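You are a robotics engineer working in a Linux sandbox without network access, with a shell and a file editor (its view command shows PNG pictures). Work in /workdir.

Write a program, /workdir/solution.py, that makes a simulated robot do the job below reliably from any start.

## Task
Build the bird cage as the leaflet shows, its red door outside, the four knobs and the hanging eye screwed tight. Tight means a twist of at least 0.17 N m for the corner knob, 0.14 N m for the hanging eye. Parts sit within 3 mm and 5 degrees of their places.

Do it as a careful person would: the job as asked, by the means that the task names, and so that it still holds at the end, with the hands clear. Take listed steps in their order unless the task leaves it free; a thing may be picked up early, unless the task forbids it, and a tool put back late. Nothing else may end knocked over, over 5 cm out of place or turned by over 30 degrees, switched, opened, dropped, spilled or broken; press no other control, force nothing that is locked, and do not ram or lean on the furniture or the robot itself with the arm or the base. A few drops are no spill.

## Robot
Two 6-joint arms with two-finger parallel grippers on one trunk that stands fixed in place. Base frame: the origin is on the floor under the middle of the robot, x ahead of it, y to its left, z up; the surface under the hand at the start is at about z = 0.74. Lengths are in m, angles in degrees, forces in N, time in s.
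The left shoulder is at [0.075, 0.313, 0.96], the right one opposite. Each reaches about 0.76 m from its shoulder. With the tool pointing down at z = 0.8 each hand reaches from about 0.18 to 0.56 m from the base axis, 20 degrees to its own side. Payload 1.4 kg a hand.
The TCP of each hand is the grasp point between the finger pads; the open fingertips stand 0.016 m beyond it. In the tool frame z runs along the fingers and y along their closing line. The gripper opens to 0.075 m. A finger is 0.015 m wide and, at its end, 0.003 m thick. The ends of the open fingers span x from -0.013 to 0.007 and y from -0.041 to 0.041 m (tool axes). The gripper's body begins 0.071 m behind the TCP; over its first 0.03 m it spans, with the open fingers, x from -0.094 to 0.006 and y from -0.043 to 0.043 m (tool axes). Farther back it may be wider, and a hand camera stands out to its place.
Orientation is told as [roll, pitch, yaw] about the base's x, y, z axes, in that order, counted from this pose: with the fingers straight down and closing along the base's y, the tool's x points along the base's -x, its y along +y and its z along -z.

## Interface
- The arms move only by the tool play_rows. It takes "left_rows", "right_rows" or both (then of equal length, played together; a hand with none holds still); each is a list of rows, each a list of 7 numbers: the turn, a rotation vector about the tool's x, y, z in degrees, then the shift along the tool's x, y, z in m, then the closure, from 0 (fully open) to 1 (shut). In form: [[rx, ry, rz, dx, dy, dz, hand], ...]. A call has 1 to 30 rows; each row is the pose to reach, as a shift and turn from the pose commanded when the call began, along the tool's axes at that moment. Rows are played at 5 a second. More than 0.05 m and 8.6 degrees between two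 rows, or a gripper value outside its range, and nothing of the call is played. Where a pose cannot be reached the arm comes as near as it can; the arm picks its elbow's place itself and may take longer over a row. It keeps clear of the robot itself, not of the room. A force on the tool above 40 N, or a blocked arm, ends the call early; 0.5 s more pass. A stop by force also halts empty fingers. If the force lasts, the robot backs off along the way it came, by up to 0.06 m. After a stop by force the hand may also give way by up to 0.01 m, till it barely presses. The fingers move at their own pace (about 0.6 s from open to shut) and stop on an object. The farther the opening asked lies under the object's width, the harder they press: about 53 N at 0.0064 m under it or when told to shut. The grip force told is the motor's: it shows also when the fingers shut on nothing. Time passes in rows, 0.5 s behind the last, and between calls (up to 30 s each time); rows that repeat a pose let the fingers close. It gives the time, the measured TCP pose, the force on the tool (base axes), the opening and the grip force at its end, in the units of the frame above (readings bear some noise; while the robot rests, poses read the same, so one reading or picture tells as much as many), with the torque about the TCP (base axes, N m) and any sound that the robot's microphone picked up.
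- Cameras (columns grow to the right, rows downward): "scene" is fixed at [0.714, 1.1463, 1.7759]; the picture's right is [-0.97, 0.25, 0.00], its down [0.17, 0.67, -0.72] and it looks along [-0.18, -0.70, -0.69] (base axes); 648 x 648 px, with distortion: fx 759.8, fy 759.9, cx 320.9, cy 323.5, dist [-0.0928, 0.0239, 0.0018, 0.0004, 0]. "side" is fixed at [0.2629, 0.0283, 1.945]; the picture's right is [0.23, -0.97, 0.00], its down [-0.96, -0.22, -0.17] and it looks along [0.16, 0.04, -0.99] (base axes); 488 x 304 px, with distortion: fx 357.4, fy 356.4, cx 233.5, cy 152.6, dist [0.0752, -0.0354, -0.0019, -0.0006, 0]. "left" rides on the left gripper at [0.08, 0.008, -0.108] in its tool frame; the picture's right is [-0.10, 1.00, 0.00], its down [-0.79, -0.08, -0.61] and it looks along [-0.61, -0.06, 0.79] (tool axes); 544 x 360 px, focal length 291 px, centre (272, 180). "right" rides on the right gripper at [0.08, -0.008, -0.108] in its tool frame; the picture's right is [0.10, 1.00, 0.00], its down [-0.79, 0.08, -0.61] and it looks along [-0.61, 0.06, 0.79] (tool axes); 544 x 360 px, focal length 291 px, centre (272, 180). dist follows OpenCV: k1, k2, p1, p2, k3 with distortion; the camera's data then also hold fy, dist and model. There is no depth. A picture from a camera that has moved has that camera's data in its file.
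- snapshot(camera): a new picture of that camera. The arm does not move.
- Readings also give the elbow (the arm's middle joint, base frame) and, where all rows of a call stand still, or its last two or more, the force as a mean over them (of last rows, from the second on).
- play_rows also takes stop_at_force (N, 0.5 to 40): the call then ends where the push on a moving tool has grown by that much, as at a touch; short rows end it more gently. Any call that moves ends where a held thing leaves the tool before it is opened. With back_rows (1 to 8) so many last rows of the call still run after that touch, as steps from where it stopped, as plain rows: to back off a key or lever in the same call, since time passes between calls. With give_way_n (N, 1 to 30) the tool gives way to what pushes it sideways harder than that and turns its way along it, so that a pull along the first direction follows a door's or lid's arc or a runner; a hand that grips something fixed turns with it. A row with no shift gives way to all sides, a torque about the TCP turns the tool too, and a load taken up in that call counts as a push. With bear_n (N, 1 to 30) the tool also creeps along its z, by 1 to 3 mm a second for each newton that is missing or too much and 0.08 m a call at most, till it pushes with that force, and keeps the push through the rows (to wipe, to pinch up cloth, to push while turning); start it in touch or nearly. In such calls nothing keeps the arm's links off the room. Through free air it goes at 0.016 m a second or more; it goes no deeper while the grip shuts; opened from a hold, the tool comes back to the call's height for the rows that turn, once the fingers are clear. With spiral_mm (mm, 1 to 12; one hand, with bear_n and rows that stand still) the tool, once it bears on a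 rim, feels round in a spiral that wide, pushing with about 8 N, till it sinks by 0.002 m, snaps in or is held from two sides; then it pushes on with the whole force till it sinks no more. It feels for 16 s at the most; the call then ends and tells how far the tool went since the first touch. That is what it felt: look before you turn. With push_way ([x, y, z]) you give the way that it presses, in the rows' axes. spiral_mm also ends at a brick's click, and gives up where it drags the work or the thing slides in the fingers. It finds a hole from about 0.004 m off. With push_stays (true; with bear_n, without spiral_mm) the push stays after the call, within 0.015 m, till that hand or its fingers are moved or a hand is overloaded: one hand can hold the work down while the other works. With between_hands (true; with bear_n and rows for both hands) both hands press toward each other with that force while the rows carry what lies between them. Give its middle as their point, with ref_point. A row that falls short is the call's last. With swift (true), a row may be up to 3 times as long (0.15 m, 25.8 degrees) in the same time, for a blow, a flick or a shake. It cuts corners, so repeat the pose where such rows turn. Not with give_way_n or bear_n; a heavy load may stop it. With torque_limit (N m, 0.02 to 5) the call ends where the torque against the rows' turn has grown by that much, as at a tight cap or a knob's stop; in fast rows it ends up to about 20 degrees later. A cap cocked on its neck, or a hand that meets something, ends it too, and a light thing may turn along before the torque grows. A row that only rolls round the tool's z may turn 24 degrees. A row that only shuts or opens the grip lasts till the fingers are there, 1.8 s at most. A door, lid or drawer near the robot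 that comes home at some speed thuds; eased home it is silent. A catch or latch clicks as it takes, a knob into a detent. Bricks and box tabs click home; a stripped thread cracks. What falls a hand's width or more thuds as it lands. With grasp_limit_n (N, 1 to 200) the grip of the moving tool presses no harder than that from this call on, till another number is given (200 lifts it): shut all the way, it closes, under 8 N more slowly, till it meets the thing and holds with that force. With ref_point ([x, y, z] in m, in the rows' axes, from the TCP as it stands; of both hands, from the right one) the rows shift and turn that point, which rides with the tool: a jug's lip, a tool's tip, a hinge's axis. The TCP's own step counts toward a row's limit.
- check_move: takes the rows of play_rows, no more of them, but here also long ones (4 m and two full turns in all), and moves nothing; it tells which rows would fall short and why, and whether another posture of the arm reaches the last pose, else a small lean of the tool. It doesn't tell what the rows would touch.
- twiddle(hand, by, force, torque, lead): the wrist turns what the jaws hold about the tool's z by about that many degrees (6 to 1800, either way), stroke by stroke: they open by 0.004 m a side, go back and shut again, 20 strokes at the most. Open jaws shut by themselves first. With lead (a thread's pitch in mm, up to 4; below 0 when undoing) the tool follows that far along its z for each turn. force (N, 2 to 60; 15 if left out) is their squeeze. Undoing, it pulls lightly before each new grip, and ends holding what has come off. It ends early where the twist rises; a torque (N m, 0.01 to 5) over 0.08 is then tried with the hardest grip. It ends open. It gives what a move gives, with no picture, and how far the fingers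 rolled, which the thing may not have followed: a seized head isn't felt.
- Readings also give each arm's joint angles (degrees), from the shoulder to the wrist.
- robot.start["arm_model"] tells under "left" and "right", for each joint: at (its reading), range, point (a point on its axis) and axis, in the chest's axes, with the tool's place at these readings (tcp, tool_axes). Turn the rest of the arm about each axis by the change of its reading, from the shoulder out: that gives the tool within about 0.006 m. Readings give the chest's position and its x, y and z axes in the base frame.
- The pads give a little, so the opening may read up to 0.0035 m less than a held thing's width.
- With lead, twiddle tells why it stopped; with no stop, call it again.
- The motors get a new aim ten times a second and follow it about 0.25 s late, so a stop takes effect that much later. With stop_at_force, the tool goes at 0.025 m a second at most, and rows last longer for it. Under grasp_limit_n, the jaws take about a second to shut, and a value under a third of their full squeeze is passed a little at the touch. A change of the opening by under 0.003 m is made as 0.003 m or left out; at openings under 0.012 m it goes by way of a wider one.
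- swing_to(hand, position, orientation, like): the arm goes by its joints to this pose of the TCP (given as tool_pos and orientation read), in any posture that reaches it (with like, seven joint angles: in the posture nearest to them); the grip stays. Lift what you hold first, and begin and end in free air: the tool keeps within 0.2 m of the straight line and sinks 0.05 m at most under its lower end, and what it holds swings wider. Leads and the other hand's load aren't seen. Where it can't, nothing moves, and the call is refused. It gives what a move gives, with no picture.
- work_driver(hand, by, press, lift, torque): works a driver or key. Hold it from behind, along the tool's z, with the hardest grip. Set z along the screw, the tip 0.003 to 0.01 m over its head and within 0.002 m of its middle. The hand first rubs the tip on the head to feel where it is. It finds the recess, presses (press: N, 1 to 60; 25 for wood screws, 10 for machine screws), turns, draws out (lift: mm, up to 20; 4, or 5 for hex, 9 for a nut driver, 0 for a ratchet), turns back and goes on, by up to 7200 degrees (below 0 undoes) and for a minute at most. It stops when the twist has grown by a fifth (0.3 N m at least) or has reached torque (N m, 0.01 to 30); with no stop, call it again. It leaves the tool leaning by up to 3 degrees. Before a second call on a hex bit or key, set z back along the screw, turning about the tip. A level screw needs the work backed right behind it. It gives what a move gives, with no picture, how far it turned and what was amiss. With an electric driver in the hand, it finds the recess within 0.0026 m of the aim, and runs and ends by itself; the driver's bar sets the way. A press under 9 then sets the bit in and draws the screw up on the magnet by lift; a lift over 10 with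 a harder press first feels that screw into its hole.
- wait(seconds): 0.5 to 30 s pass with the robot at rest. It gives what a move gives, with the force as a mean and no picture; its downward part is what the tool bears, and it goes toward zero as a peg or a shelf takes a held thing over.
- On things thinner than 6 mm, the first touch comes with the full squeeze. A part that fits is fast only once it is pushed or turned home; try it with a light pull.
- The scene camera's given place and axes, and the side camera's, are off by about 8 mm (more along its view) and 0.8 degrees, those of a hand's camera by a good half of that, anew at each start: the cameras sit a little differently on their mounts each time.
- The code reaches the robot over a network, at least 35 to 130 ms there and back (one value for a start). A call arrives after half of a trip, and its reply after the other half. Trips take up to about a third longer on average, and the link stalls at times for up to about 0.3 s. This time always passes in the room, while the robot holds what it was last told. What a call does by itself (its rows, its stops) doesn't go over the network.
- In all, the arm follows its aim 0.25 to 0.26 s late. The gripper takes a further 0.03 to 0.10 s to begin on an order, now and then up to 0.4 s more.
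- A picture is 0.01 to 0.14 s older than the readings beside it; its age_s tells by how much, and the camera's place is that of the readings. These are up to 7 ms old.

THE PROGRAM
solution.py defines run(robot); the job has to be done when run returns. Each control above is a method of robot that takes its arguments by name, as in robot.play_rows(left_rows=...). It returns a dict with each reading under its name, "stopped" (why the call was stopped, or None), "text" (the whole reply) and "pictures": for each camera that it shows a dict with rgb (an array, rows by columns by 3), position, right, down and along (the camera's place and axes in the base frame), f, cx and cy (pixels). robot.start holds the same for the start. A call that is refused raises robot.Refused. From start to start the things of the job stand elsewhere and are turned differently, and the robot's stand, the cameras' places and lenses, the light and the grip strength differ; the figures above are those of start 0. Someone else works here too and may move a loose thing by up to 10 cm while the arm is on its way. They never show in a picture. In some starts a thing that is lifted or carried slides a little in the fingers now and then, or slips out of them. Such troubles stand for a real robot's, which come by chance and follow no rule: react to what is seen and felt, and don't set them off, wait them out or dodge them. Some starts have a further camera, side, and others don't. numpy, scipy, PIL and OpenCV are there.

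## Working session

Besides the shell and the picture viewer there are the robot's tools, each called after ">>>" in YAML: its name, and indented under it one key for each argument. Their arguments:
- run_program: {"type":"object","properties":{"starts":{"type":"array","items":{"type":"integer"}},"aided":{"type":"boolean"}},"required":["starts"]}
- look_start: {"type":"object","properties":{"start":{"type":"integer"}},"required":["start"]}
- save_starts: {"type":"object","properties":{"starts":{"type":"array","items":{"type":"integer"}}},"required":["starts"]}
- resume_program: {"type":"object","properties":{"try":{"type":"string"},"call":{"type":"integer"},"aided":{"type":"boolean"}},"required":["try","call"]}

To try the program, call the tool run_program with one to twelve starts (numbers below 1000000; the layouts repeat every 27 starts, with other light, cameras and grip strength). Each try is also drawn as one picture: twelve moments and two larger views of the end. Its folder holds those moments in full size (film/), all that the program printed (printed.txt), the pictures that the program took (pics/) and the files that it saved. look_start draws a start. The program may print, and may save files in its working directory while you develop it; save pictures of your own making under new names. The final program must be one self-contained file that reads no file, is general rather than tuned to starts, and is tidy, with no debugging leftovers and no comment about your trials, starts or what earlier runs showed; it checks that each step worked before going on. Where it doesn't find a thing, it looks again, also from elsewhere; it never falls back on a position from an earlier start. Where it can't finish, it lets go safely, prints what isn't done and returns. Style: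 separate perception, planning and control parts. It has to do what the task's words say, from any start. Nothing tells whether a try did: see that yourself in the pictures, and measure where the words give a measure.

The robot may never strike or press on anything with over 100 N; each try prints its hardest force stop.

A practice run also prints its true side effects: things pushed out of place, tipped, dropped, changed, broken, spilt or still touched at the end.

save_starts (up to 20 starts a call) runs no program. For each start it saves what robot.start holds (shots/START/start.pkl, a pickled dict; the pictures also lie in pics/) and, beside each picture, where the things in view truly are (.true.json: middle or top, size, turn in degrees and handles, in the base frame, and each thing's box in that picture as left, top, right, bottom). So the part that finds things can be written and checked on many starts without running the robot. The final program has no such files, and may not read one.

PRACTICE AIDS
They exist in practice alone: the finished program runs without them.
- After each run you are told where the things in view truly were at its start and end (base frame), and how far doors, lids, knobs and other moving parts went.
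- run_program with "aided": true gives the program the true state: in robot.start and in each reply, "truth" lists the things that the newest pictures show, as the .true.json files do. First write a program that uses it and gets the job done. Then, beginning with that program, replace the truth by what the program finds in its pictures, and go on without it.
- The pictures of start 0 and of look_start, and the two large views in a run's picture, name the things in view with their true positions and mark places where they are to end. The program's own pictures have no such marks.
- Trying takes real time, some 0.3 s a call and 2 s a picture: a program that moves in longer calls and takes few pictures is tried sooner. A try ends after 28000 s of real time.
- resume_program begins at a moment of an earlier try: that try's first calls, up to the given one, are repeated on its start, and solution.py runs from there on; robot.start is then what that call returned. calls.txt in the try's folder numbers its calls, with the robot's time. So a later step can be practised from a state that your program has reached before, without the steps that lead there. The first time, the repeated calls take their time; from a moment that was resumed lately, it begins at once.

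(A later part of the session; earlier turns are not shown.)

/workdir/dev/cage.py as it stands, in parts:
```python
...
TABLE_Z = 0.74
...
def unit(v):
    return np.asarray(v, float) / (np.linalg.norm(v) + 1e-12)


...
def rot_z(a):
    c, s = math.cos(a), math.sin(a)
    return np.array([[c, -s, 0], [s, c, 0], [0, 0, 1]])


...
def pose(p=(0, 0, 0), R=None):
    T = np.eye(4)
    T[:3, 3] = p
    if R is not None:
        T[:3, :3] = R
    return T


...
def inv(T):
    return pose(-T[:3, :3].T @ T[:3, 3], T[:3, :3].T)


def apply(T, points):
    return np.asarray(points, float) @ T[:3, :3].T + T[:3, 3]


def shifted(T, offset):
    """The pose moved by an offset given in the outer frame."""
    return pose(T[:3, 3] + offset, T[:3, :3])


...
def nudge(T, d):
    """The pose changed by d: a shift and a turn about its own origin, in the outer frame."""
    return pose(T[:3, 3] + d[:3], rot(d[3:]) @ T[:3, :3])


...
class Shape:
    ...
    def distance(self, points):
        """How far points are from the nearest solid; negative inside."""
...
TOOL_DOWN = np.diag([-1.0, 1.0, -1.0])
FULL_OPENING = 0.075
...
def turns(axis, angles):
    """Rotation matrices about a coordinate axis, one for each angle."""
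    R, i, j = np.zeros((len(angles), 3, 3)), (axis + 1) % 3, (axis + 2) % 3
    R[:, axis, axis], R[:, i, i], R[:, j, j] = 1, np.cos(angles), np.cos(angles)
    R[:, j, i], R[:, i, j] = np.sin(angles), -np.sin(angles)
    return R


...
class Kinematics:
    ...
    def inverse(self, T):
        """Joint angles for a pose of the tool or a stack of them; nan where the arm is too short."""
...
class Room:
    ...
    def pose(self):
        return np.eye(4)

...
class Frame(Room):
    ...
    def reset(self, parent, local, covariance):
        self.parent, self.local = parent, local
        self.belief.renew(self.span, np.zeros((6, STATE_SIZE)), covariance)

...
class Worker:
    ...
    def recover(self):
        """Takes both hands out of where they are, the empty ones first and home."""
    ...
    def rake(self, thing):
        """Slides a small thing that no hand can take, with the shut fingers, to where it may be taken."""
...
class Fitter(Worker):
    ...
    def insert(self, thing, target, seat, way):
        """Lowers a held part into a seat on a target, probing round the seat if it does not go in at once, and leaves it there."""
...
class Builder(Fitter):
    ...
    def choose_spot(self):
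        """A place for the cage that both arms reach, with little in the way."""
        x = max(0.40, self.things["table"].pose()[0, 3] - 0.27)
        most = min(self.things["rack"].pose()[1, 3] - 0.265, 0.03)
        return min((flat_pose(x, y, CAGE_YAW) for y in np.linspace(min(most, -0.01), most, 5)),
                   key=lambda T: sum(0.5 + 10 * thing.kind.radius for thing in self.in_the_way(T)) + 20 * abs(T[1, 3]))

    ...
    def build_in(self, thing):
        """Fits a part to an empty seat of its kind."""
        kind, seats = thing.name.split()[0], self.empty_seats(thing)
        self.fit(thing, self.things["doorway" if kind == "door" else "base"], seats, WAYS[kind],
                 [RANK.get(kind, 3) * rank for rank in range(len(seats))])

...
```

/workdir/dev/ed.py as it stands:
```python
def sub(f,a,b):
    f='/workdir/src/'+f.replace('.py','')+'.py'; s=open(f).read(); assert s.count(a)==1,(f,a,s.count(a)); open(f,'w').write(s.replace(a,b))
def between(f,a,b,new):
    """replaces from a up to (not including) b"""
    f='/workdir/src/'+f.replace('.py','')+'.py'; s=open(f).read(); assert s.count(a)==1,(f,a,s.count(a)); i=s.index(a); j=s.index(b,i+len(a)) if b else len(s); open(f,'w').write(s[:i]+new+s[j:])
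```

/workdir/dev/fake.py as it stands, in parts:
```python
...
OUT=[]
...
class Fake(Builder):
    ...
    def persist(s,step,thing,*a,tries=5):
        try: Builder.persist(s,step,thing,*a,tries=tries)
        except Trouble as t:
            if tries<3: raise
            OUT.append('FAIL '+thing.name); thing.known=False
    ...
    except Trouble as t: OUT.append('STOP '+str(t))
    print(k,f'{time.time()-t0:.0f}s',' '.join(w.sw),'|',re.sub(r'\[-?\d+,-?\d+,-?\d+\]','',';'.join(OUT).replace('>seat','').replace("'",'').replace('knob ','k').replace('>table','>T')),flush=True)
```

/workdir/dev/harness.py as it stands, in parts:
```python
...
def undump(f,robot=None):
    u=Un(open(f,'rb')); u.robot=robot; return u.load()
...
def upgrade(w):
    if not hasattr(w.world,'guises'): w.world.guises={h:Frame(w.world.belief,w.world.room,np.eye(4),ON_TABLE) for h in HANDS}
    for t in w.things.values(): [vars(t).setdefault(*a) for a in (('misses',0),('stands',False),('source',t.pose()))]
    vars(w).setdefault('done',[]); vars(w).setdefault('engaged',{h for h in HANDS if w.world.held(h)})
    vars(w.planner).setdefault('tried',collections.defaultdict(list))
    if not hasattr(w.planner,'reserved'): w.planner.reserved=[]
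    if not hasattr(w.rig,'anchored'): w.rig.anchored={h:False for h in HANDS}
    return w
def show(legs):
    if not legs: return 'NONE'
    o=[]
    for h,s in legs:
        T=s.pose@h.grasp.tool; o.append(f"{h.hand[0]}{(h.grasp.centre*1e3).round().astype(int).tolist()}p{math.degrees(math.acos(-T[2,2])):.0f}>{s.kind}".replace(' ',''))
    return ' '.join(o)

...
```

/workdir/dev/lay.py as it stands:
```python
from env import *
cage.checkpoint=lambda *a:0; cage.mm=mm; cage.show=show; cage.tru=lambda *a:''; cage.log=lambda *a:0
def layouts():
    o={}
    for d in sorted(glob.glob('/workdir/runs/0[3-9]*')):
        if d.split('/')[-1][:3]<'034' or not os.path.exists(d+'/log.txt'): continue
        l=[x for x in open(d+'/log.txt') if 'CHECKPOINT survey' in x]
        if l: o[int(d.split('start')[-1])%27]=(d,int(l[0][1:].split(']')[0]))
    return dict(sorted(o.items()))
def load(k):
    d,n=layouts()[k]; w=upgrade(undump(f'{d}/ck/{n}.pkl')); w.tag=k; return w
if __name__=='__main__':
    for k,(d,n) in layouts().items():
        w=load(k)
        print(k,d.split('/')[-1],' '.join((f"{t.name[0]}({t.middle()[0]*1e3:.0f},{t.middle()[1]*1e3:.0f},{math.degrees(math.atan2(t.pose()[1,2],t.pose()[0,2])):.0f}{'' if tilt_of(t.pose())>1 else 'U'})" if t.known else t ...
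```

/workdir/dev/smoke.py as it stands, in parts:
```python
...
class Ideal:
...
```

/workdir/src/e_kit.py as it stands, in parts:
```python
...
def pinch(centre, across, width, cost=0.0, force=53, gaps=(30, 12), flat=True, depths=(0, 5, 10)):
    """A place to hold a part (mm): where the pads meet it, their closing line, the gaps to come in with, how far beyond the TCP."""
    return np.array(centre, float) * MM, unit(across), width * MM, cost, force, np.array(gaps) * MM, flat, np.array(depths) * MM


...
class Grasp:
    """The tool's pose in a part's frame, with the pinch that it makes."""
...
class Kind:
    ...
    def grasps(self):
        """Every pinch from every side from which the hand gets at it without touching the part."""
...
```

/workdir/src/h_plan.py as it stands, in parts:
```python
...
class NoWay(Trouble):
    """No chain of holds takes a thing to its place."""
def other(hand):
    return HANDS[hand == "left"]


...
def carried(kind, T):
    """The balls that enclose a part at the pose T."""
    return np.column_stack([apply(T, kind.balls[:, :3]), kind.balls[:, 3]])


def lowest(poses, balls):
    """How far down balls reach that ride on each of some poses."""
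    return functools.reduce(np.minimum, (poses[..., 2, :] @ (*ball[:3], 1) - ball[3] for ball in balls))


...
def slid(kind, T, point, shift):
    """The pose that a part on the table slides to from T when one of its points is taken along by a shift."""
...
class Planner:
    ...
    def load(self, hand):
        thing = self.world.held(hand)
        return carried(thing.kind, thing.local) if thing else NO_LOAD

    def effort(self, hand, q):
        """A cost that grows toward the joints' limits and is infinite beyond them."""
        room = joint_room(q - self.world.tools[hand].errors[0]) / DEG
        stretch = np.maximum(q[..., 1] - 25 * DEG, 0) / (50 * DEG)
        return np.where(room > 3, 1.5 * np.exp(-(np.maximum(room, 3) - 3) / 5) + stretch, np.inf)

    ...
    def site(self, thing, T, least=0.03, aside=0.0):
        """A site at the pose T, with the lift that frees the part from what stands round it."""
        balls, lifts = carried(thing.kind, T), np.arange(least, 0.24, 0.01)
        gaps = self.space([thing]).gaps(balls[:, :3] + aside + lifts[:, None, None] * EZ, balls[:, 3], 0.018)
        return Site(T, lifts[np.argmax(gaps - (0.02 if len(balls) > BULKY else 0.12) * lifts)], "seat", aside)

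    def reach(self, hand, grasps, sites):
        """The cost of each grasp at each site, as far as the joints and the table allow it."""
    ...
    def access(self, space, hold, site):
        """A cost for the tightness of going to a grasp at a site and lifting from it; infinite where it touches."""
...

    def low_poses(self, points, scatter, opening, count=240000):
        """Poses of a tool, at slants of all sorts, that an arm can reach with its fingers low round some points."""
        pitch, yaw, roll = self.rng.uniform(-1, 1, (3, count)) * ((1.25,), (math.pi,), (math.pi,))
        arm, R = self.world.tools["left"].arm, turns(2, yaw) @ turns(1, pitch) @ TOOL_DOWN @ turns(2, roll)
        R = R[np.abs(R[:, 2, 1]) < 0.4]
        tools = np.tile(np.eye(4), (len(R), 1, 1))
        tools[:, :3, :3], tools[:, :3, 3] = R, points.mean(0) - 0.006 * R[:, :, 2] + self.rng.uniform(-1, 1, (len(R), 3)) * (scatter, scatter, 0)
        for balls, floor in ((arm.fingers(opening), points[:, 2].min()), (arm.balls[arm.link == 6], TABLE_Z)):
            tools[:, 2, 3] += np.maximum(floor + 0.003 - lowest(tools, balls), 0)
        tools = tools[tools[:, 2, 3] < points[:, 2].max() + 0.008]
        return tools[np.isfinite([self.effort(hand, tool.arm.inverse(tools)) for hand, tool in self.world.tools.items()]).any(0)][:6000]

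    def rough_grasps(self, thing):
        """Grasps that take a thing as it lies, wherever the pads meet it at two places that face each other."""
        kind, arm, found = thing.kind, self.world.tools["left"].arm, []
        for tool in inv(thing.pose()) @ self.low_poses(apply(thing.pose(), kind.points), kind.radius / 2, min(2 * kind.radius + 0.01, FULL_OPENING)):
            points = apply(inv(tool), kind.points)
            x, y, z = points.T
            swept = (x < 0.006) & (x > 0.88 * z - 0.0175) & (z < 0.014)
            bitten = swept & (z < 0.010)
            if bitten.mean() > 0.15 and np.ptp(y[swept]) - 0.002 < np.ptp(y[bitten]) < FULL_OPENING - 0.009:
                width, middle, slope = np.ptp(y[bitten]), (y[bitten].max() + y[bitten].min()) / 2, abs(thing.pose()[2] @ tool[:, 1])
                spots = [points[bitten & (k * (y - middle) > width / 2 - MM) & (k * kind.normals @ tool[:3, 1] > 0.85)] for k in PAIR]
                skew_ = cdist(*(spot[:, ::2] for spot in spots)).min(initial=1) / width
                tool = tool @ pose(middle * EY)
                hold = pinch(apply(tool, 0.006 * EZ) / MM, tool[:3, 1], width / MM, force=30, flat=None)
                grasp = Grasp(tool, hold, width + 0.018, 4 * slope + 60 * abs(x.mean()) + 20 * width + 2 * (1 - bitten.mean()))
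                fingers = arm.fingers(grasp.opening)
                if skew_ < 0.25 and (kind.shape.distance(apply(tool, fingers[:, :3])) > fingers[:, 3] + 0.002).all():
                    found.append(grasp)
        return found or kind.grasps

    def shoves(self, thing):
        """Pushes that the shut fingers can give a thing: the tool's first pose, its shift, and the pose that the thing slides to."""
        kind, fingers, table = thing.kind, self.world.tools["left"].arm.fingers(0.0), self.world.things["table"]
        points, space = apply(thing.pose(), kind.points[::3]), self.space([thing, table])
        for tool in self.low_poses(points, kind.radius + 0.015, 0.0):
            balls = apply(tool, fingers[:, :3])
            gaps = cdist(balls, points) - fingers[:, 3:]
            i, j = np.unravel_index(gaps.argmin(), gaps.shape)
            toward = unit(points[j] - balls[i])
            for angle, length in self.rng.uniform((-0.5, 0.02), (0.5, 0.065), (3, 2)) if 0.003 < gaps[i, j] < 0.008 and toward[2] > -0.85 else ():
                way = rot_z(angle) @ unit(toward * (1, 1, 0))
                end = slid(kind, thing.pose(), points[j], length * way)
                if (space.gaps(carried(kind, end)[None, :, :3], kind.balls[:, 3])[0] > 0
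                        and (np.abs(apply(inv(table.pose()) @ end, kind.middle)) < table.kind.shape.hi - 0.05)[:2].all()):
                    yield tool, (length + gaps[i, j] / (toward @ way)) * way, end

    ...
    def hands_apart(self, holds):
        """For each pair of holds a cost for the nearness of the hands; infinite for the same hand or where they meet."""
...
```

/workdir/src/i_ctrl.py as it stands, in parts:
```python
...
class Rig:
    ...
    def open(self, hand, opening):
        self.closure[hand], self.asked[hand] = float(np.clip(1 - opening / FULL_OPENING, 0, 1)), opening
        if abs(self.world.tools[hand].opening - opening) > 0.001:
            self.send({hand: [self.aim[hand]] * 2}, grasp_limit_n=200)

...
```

```bash
cd /workdir/dev; python - <<'E'
from ed import *
sub('h_plan','def low_poses(self, points, scatter, opening, count=240000):','def low_poses(self, points, scatter, opening, slope, count=240000):')
sub('h_plan','''"""Poses of a tool, at slants of all sorts, that an arm can reach with its fingers low round some points."""''','''"""Poses of a tool that an arm can reach with its fingers low round some points and their closing line at most so steep."""''')
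sub('h_plan','R = R[np.abs(R[:, 2, 1]) < 0.4]','R = R[np.abs(R[:, 2, 1]) < slope]')
sub('h_plan','''        for tool in inv(thing.pose()) @ self.low_poses(apply(thing.pose(), kind.points), kind.radius / 2, min(2 * kind.radius + 0.01, FULL_OPENING)):
''','''        tools = self.low_poses(apply(thing.pose(), kind.points), kind.radius / 2, min(2 * kind.radius + 0.01, FULL_OPENING), 0.4)
        for tool in inv(thing.pose()) @ tools:
''')
sub('h_plan','self.low_poses(points, kind.radius + 0.015, 0.0)','self.low_poses(points, kind.radius + 0.015, 0.0, 1.0)')
E
python t.py
```

```text
1966 1.7597851753234863
0 odds 10.2 span 0.640 111 -> 156 [-68. -14.] tcp [16. 16. 30.] pitch 61 [1.87 0.99 0.8 ] [inf inf inf]
1 odds 13.4 span 0.648 111 -> 167 [-71. -18.] tcp [19. 19. 31.] pitch 61 [2.09 0.99 0.79] [inf inf inf]
2 odds 14.3 span 0.655 111 -> 177 [-37. -62.] tcp [-28.  46.  13.] pitch 45 [2.04 1.12 0.92] [1.42 0.79 0.79]
3 odds 13.4 span 0.660 111 -> 176 [-65.  15.] tcp [19. 19. 31.] pitch 61 [2.09 1.04 0.84] [inf inf inf]
4 odds 13.3 span 0.665 111 -> 176 [-17. -70.] tcp [-27.  34.  22.] pitch 68 [0.97 0.94 0.92] [inf inf inf]
5 odds 13.2 span 0.667 111 -> 176 [-14. -67.] tcp [-41.  31.  21.] pitch 66 [0.89 0.84 0.81] [inf inf inf]
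6 odds 12.3 span 0.669 111 -> 170 [-20. -57.] tcp [-40.  25.  13.] pitch 46 [1.3  1.04 0.92] [0.95 0.95  inf]
7 odds 11.7 span 0.670 111 -> 168 [-14. -60.] tcp [-35.  22.  12.] pitch 56 [1.66 1.21 1.06] [inf inf inf]
13 odds 12.5 span 0.678 111 -> 176 [ -3. -68.] tcp [-13.  46.  13.] pitch 48 [2.63 2.12 2.06] [0.61 0.61 0.61]
15 odds 12.4 span 0.678 111 -> 174 [ -4. -65.] tcp [-11.  40.  13.] pitch 51 [1.27 1.17 1.13] [0.58 0.58 0.58]
21 odds 12.1 span 0.684 111 -> 176 [  4. -66.] tcp [-11.  40.  13.] pitch 51 [1.27 1.24 1.26] [0.58 0.58 0.58]
31 odds 10.5 span 0.689 111 -> 169 [  2. -62.] tcp [-17.  42.  13.] pitch 46 [1.46 1.39 1.39] [0.71 0.58 0.58]
45 odds 11.0 span 0.696 111 -> 176 [ 12. -66.] tcp [-27.  41.  14.] pitch 43 [1.49 1.44 1.49] [0.64 0.64 0.63]
2025 1.845872402191162
0 odds 1.9 span 0.670 60 -> 17 [-40.  43.] tcp [-41. -35.  12.] pitch 61 [1.04 0.93 0.86] [inf inf inf]
1 odds 1.6 span 0.668 60 -> 29 [-37.  27.] tcp [-36. -15.  17.] pitch 57 [1.   0.9  0.83] [inf inf inf]
2 odds 1.7 span 0.671 60 -> 17 [-46.   1.] tcp [ -5. -32.  14.] pitch 67 [1.61 1.21 1.1 ] [inf inf inf]
3 odds 1.6 span 0.673 60 -> 19 [-35.  39.] tcp [-42. -27.  13.] pitch 52 [1.04 0.93 0.87] [inf inf inf]
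4 odds 1.5 span 0.674 60 -> 15 [-49.  15.] tcp [ -0. -21.  24.] pitch 58 [2.15 1.12 0.91] [inf inf inf]
5 odds 1.5 span 0.673 60 -> 26 [-39.  37.] tcp [-19. -11.  25.] pitch 59 [1.07 0.94 0.86] [inf inf inf]
6 odds 1.4 span 0.675 60 -> 7 [-31.  56.] tcp [-44. -27.  13.] pitch 53 [0.91 0.87 0.84] [inf inf 1.2]
7 odds 1.4 span 0.677 60 -> 18 [-37.  33.] tcp [-31. -35.  13.] pitch 49 [1.2  0.99 0.88] [0.88 0.95  inf]
46 odds 0.3 span 0.689 60 -> 15 [-19.  51.] tcp [-47. -28.  12.] pitch 61 [0.93 0.94 0.95] [1.35 1.36 1.36]
49 odds 0.2 span 0.689 60 -> 9 [-25.  51.] tcp [-35. -36.  14.] pitch 38 [1.78 1.37 1.2 ] [0.76 0.76 0.77]
50 odds 0.0 span 0.685 60 -> 67 [-19.  26.] tcp [ 17. -34.  15.] pitch 63 [1.67 1.38 1.24] [1.41 1.16 1.16]
52 odds 0.2 span 0.689 60 -> 6 [-55.  36.] tcp [  1. -47.  13.] pitch 52 [1.56 1.09 1.05] [0.52 0.52 0.53]
70 odds 0.0 span 0.688 60 -> 94 [-11.  44.] tcp [ 17. -34.  15.] pitch 63 [1.67 1.54 1.47] [1.41 1.16 1.16]
88 odds 0.0 span 0.690 60 -> 89 [  8. -37.] tcp [-52. -13.  14.] pitch 39 [1.36 1.23 1.14] [0.6  0.59 1.37]
```

```bash
cd /workdir/dev; python - <<'E'
from ed import *
between('h_plan','    def low_poses(','    def hands_apart(','''    def low_poses(self, thing, scatter, opening, slope, count=300000):
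        """Free poses of a tool that an arm can reach, with its fingers low round a thing and their closing line at most so steep."""
        pitch, yaw, roll = self.rng.uniform(-1, 1, (3, count)) * ((1.25,), (math.pi,), (math.pi,))
        arm, R = self.world.tools["left"].arm, turns(2, yaw) @ turns(1, pitch) @ TOOL_DOWN @ turns(2, roll)
        points, R, palm = apply(thing.pose(), thing.kind.points), R[np.abs(R[:, 2, 1]) < slope], arm.balls[arm.link == 6]
        tools = np.tile(np.eye(4), (len(R), 1, 1))
        tools[:, :3, :3], tools[:, :3, 3] = R, points.mean(0) - 0.006 * R[:, :, 2]
        tools[:, :2, 3] += self.rng.uniform(-scatter, scatter, (len(R), 2))
        for balls, floor in ((arm.fingers(opening), points[:, 2].min()), (palm, TABLE_Z)):
            tools[:, 2, 3] += np.maximum(floor + 0.003 - lowest(tools, balls), 0)
        tools = tools[tools[:, 2, 3] < points[:, 2].max() + 0.008]
        tools = tools[np.isfinite([self.effort(hand, tool.arm.inverse(tools)) for hand, tool in self.world.tools.items()]).any(0)][:9000]
        centres = palm[:, :3] @ tools[:, :3, :3].transpose(0, 2, 1) + tools[:, None, :3, 3]
        return tools[self.space([thing]).gaps(centres, palm[:, 3], 0.003) > 0.002] if len(tools) else tools

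    def rough_grasps(self, thing):
        """Grasps that take a thing as it lies, wherever the pads meet it at two places that face each other."""
        kind, arm, found = thing.kind, self.world.tools["left"].arm, []
        for tool in inv(thing.pose()) @ self.low_poses(thing, kind.radius / 2, min(2 * kind.radius + 0.01, FULL_OPENING), 0.4):
            points = apply(inv(tool), kind.points)
            x, y, z = points.T
            swept = (x < 0.006) & (x > 0.88 * z - 0.0175) & (z < 0.014)
            bitten = swept & (z < 0.010)
            if bitten.mean() > 0.15 and np.ptp(y[swept]) - 0.002 < np.ptp(y[bitten]) < FULL_OPENING - 0.009:
                width, middle, slope = np.ptp(y[bitten]), (y[bitten].max() + y[bitten].min()) / 2, abs(thing.pose()[2] @ tool[:, 1])
                spots = [points[bitten & (k * (y - middle) > width / 2 - MM) & (k * kind.normals @ tool[:3, 1] > 0.85)] for k in PAIR]
                tool, askew = tool @ pose(middle * EY), cdist(*(spot[:, ::2] for spot in spots)).min(initial=1) / width
                hold = pinch(apply(tool, 0.006 * EZ) / MM, tool[:3, 1], width / MM, force=30, flat=None)
                grasp = Grasp(tool, hold, width + 0.018, 4 * slope + 60 * abs(x.mean()) + 20 * width + 2 * (1 - bitten.mean()))
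                fingers = arm.fingers(grasp.opening)
                if askew < 0.25 and (kind.shape.distance(apply(tool, fingers[:, :3])) > fingers[:, 3] + 0.002).all():
                    found.append(grasp)
        return found or kind.grasps

    def shoves(self, thing):
        """Pushes that the shut fingers can give a thing: the tool's first pose, its shift, and the pose that the thing slides to."""
        kind, fingers, table = thing.kind, self.world.tools["left"].arm.fingers(0.0), self.world.things["table"]
        points, space = apply(thing.pose(), kind.points[::3]), self.space([thing, table])
        for tool in self.low_poses(thing, kind.radius + 0.015, 0.0, 1.0):
            balls = apply(tool, fingers[:, :3])
            gaps = cdist(balls, points) - fingers[:, 3:]
            i, j = np.unravel_index(gaps.argmin(), gaps.shape)
            toward = unit(points[j] - balls[i])
            if 0.003 < gaps[i, j] < 0.008 and toward[2] > -0.85:
                way, length = rot_z(self.rng.uniform(-0.5, 0.5)) @ unit(toward * (1, 1, 0)), self.rng.uniform(0.02, 0.06)
                end = slid(kind, thing.pose(), points[j], length * way)
                if (space.gaps(carried(kind, end)[None, :, :3], kind.balls[:, 3])[0] > 0
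                        and (np.abs(apply(inv(table.pose()) @ end, kind.middle)) < table.kind.shape.hi - 0.05)[:2].all()):
                    yield tool, (length + gaps[i, j] / (toward @ way)) * way, end

    def shove(self, thing):
        """The hold, the shift and the thing's last pose for the push that leaves it easiest to take, also if it goes less far."""
        options, space, start, kind = list(itertools.islice(self.shoves(thing), 900)), self.space([thing]), thing.pose(), thing.kind
        costs = np.zeros(len(options))
        for share in (0.65, 1) if options else ():
            sites = [Site(nudge(start, share * gap(end, start)), 0.03, "table") for _, _, end in options]
            odds = sum(np.exp(-self.reach(hand, kind.grasps[::len(kind.grasps) // 300 or 1], sites)).sum(0) for hand in HANDS)
            x, y, _ = np.array([apply(site.pose, kind.middle) for site in sites]).T
            costs += 50 * np.maximum(np.hypot(x - 0.06, np.abs(y) - 0.3), 0.45) - np.log1p(odds)
        for i in np.argsort(costs):
            tool, shift, end = options[i]
            grasp = Grasp(inv(start) @ tool, pinch(kind.middle / MM, EY, 0), 0.0, 0.0)
            stops = [Site(shifted(start, share * shift), 0.03, "table") for share in (0, 0.5, 1)]
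            for hold in (Hold(hand, grasp) for hand in HANDS):
                if self.reach(hold.hand, [grasp], stops).max() < 3 and all(self.access(space, hold, stop) < math.inf for stop in stops):
                    log("shove", len(options), round(odds[i], 1), show([(hold, stops[0])]), shift * 1000, mm(gap(end, start)))
                    return hold, shift, end
        raise NoWay(f"no hand gets behind the {thing.name}")

''')
E
cat > t2.py <<'E'
from fake import *
import re
for k in sys.argv[1:]:
    w=load(int(k)); w.__class__=Fake; OUT.clear(); d=w.things['door']; P=w.planner; P.surveyed=True; t0=time.time()
    for t in w.things.values():
        if t.kind.pinches and t is not d: t.known=t.stands=False
    spot=w.choose_spot(); P.reserved=[(CAGE,spot)]; b=w.things['base']; b.reset(w.world.room,spot,ON_TABLE); b.known=True
    for kind in ('post','short','long','doorway'):
        for t,s in zip(w.world.all(kind),SEATS[kind]): t.reset(b,s,ON_TABLE); t.known=True
    w.persist(w.build_in,d,tries=8)
    print(k,f'{time.time()-t0:.0f}s',re.sub(r'\[-?\d+,-?\d+,-?\d+\]','',';'.join(OUT)))
E
python t2.py 24 25 4 26 > /tmp/f1.txt 2>&1 & python t2.py 15 14 7 24 > /tmp/f2.txt 2>&1; wait; cat /tmp/f1.txt /tmp/f2.txt
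```

```text
24 10s (rough);SHOVE 310 0.6 lp57>table [-15.28  35.81   0.  ] [-7.9 22.8 0.0 | 0.0 -0.0 21.0];(rough);SHOVE 328 4.0 lp58>table [-41.47  15.47   0.  ] [-11.4 21.9 0.0 | -0.0 0.0 39.1];door 13.7 lp39>table lp64>air rp30>seat
25 17s (rough);SHOVE 406 0.0 lp64>table [-58.41  12.99   0.  ] [-50.4 20.7 0.0 | -0.0 0.0 -21.5];(rough);SHOVE 347 0.2 lp67>table [-31.55  22.02   0.  ] [3.2 0.5 0.0 | 0.0 -0.0 28.6];(rough);SHOVE 363 0.5 lp42>table [-12.36 -44.14   0.  ] [11.2 -33.9 0.0 | -0.0 -0.0 19.4];(rough);SHOVE 350 5.0 lp30>table [  1.53 -57.77   0.  ] [29.0 -7.7 0.0 | 0.0 0.0 48.6];door 11.8 lp39>table lp75>air rp30>seat
4 4s (rough);door 9.3 lp44>table;door 7.8 lp86>air rp15>seat
26 6s (rough);SHOVE 441 4.0 lp57>table [-28.09 -59.54   0.  ] [-4.9 -33.8 0.0 | 0.0 -0.0 -42.2];door 12.0 lp39>table lp81>air rp15>seat
15 11s (rough);SHOVE 289 0.0 lp49>table [-37.13   2.75   0.  ] [-23.5 11.2 0.0 | 0.0 0.0 -33.2];(rough);SHOVE 372 0.0 lp53>table [-12.32  38.38   0.  ] [-17.6 32.6 0.0 | 0.0 -0.0 -34.9];(rough);SHOVE 410 0.2 lp50>table [-6.36 26.5   0.  ] [-9.7 13.0 0.0 | -0.0 -0.0 8.8];(rough);door 10.2 lp48>table;door 6.9 lp88>air rp30>seat
14 7s (rough);SHOVE 634 3.0 lp43>table [-44.43  32.27   0.  ] [-21.4 21.6 0.0 | -0.0 -0.0 30.9];door 13.6 lp39>table lp79>air rp30>seat
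7 5s (rough);door 9.1 lp38>table;door 7.2 lp89>air rp15>seat
24 10s (rough);SHOVE 310 0.6 lp57>table [-15.28  35.81   0.  ] [-7.9 22.8 0.0 | 0.0 -0.0 21.0];(rough);SHOVE 328 4.0 lp58>table [-41.47  15.47   0.  ] [-11.4 21.9 0.0 | -0.0 0.0 39.1];door 13.7 lp39>table lp64>air rp30>seat
```

```bash
cd /workdir/dev; python - <<'E'
from ed import *
between('h_plan','    def low_poses(','    def rough_grasps(','''    def low_poses(self, thing, scatter, opening, slope):
        """Free poses of a tool that an arm can reach, with its fingers low round a thing and their closing line at most so steep."""
        arm, points, space = self.world.tools["left"].arm, apply(thing.pose(), thing.kind.points), self.space([thing])
        palm = arm.balls[arm.link == 6]
        for _ in range(25):
            pitch, yaw, roll = self.rng.uniform(-1, 1, (3, 40000)) * ((1.25,), (math.pi,), (math.pi,))
            R = turns(2, yaw) @ turns(1, pitch) @ TOOL_DOWN @ turns(2, roll)
            tools = np.tile(np.eye(4), (len(R), 1, 1))
            tools[:, :3, :3], tools[:, :3, 3] = R, points.mean(0) - 0.006 * R[:, :, 2]
            tools = tools[np.abs(R[:, 2, 1]) < slope]
            tools[:, :2, 3] += self.rng.uniform(-scatter, scatter, (len(tools), 2))
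            for balls, floor in ((arm.fingers(opening), points[:, 2].min()), (palm, TABLE_Z)):
                tools[:, 2, 3] += np.maximum(floor + 0.003 - lowest(tools, balls), 0)
            tools = tools[tools[:, 2, 3] < points[:, 2].max() + 0.008]
            tools = tools[np.isfinite([self.effort(hand, tool.arm.inverse(tools)) for hand, tool in self.world.tools.items()]).any(0)]
            if len(tools):
                centres = palm[:, :3] @ tools[:, :3, :3].transpose(0, 2, 1) + tools[:, None, :3, 3]
                yield from tools[space.gaps(centres, palm[:, 3], 0.003) > 0.002]

''')
sub('h_plan','''        for tool in inv(thing.pose()) @ self.low_poses(thing, kind.radius / 2, min(2 * kind.radius + 0.01, FULL_OPENING), 0.4):
''','''        for tool in itertools.islice(self.low_poses(thing, kind.radius / 2, min(2 * kind.radius + 0.01, FULL_OPENING), 0.4), 7000):
            tool = inv(thing.pose()) @ tool
''')
sub('h_plan','list(itertools.islice(self.shoves(thing), 900))','list(itertools.islice(self.shoves(thing), 1200))')
E
python t2.py 24 25 26 > /tmp/f1.txt 2>&1 & python t2.py 15 14 > /tmp/f2.txt 2>&1; wait; cat /tmp/f1.txt /tmp/f2.txt; cat smoke.py build.sh xfull.py
```

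```text
24 9s (rough);SHOVE 1198 2.4 lp49>table [-27.84 -36.64   0.  ] [1.1 7.0 0.0 | -0.0 0.0 43.2];door 18.9 lp68>air rp101>air lp99>air rp15>seat
25 14s (rough);SHOVE 1200 0.0 lp56>table [-41.58  28.99   0.  ] [-35.2 24.0 0.0 | -0.0 -0.0 2.3];(rough);SHOVE 1200 2.9 lp37>table [-11.3  -58.08   0.  ] [29.5 -6.9 0.0 | -0.0 -0.0 56.4];door 14.8 lp69>table lp84>air rp30>seat
26 8s (rough);SHOVE 1200 5.6 lp38>table [-60.24   4.66   0.  ] [0.1 -14.5 0.0 | -0.0 -0.0 -55.7];door 11.7 lp39>table lp89>air rp30>seat
15 22s (rough);SHOVE 1002 0.0 lp42>table [ -1.46 -61.97   0.  ] [3.2 -39.4 0.0 | -0.0 -0.0 42.6];(rough);SHOVE 1150 0.5 lp56>table [-31.82  19.78   0.  ] [-6.3 11.1 0.0 | 0.0 -0.0 26.4];(rough);SHOVE 1200 3.1 lp30>table [  6.45 -37.09   0.  ] [13.3 5.7 0.0 | 0.0 -0.0 30.2];door 16.2 lp70>table lp97>air rp30>seat
14 5s (rough);door 10.4 lp54>table;door 7.1 lp77>air rp15>seat
"""a robot that follows its rows exactly and sees nothing: smoke test"""
from env import *
cage.log=lambda *a:print(R.n,*a) if V else 0; cage.mm=mm; cage.show=show; cage.tru=lambda *a:''; cage.checkpoint=lambda *a:0
V=True
class Ideal:
    class Refused(Exception): pass
    def __init__(s,w): s.w=w; s.n=0; s.T={h:w.rig.nominal[h].forward(w.rig.aim[h]) for h in HANDS}; s.op={h:w.tools[h].opening for h in HANDS}; s.width=.0236; s.stops=[]; s.rows=0
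    def reply(s,stopped=None):
        s.n+=1; r={'stopped':stopped}
        for h in HANDS: r|={h+'_tool_pos':s.T[h][:3,3],h+'_orientation':Rotation.from_matrix(s.T[h][:3,:3]@TOOL_DOWN).as_euler('xyz',degrees=True),h+'_opening':s.op[h],h+'_contact_force':[0,0,0],h+'_wrist_torque':[0,0,.05]}
        return r
    def wait(s,**k): return s.reply()
    def swing_to(s,**k): return s.reply()
    def play_rows(s,**k):
        for h in HANDS:
            rows=k.get(h+'_rows')
            if rows:
                assert len(rows)<=30; s.rows+=len(rows); P=[np.eye(4)]+[pose(r[3:6],rot(np.array(r[:3])*DEG)) for r in rows]; a,b=strides(P); assert a.max()<.05 and b.max()<8.6*DEG
                s.T[h]=s.T[h]@P[-1]; s.op[h]=max((1-rows[-1][6])*.075,s.width)
        return s.reply('torque grew' if 'torque_limit' in k and s.stops and s.stops.pop(0) else None)
    def snapshot(s,camera): s.n+=1; return {'pictures':{camera:dict(rgb=np.zeros((360,544,3),'uint8'),f=290.7,cx=272,cy=180,position=(0,0,0),right=EX,down=EY,along=EZ)}}
if __name__=='__main__':
    w=upgrade(undump('/workdir/runs/036_start29/ck/1400.pkl')); R=w.rig.robot=Ideal(w); base=w.things['base']
    w.look=lambda *a:0
    k=w.things['knob 1']; seat=min(SEATS['knob'],key=lambda s:np.linalg.norm(s[:3,3]-k.local[:3,3])); R.stops=[0,0,1,1]; w.tighten(k,seat); print(R.rows)
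    e=w.things['eye']; e.reset(base,SEATS['eye'][0]@pose(.002*EZ),ON_TABLE); R.width=.004; R.stops=[0,0,1,0,1,1]; w.tighten(e,SEATS['eye'][0]); del w.look
    try: w.judge(k,seat@pose(-.005*EZ))
    except Trouble as t: print(t)
    w.stand_back(); print(w.undone())
#!/bin/bash
# usage: build.sh experiment.py  -> dev solution.py
cd /workdir; cat src/*.py > dev/cage.py
(echo "import sys,os; os.environ['OMP_NUM_THREADS']='1'; os.environ['OPENBLAS_NUM_THREADS']='1'; sys.path.insert(0,'/workdir/dev')"; echo "import harness; from harness import *"; cat dev/$1) > solution.py
cd dev; python -c "import cage"
def run(robot):
    try: cage.run(begin(robot,states=False)); log('END')
    except Exception: log(traceback.format_exc())
```

```bash
cd /workdir/dev; grep -n "CHECKPOINT \(over\|doorway\)" /workdir/runs/040_start78/log.txt | tail -3; cat > t.py <<'E'
from smoke import *
import smoke,types
d='/workdir/runs/040_start78'
ns=[int(l[1:].split(']')[0]) for l in open(d+'/log.txt') if 'CHECKPOINT over' in l]
w=upgrade(undump(f'{d}/ck/{ns[-1]}.pkl')); R=smoke.R=w.rig.robot=Ideal(w); R.width=.006; base=w.things['base']; t=w.things['doorway']
w.look=lambda *a:types.SimpleNamespace(supports={})
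w.judge=lambda *a:0
w.insert(t,base,SEATS['doorway'][0],WAYS['doorway']); t.local=SEATS['doorway'][0]
R.width=0; w.recover(); w.rake(w.things['door'])
R.width=.052
try: w.build_in(w.things['door'])
except Trouble as t: print(t)
E
python t.py 2>&1 | cut -c1-200 | tail -30
```

```text
649:[538] CHECKPOINT over 1210s 1102r 128c 341M 230m
693:[578] CHECKPOINT over 1292s 1150r 133c 341M 230m
720:[593] CHECKPOINT doorway 1321s 1174r 135c 341M 232m
0 views 74 [0.5  0.5  0.51 0.52 0.52]
2     left -1 
2 top [-1.7 -2.4 197.4 | 0.5 0.7 0.6] [-0.08 -0.02 -0.34  0.19 -0.26 -0.21]
3 hover [-0.6 -0.7 168.3 | 0.2 0.5 0.0]
3 views 94 [0.5  0.5  0.51 0.51 0.53]
4     left -1 
4     right -1 
4   doubt 2.66
4 views 92 [0.52 0.53 0.53 0.54 0.54]
7     left -1 
7     right -1 
7   doubt 2.66
7 views 89 [0.51 0.51 0.51 0.51 0.52]
8     left -1 
8     right -1 
8   doubt 2.66
8   seen [-0.6 -0.7 168.3 | 0.2 0.5 0.0]
9 down [-0.1 -0.1 146.7 | 0.1 0.1 0.0]
9     left -1 
9     right -1 
9   seen [-0.1 -0.1 146.7 | 0.1 0.1 0.0]
10 bottom [2.8 -1.6 -8.3 | -0.4 -0.8 0.0] [0, 0, 0]
10     left -1 
10     right -1 
10   seen [2.8 -1.6 -8.3 | -0.4 -0.8 0.0]
12   left [2.8 -1.6 -8.3 | -0.4 -0.8 0.0] 
15 shove 1067 0.4 l[0,-10,33]p65>table [-58.13  -7.89   0.  ] [-56.0 -11.3 0.0 | -0.0 -0.0 -7.8]
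23 raked [-56.0 -11.3 0.0 | -0.0 -0.0 -7.8] [-56.0 -11.3 0.0 | -0.0 -0.0 -7.8]
23 route door inf NONE
there is no way to bring the door to its place
```

```bash
cd /workdir/dev; ./build.sh xfull.py; df -h /workdir | tail -1; du -sh /workdir/runs
```

```text
/dev/vda        252G  7.9G   74G  10% /
5.7G	/workdir/runs
```

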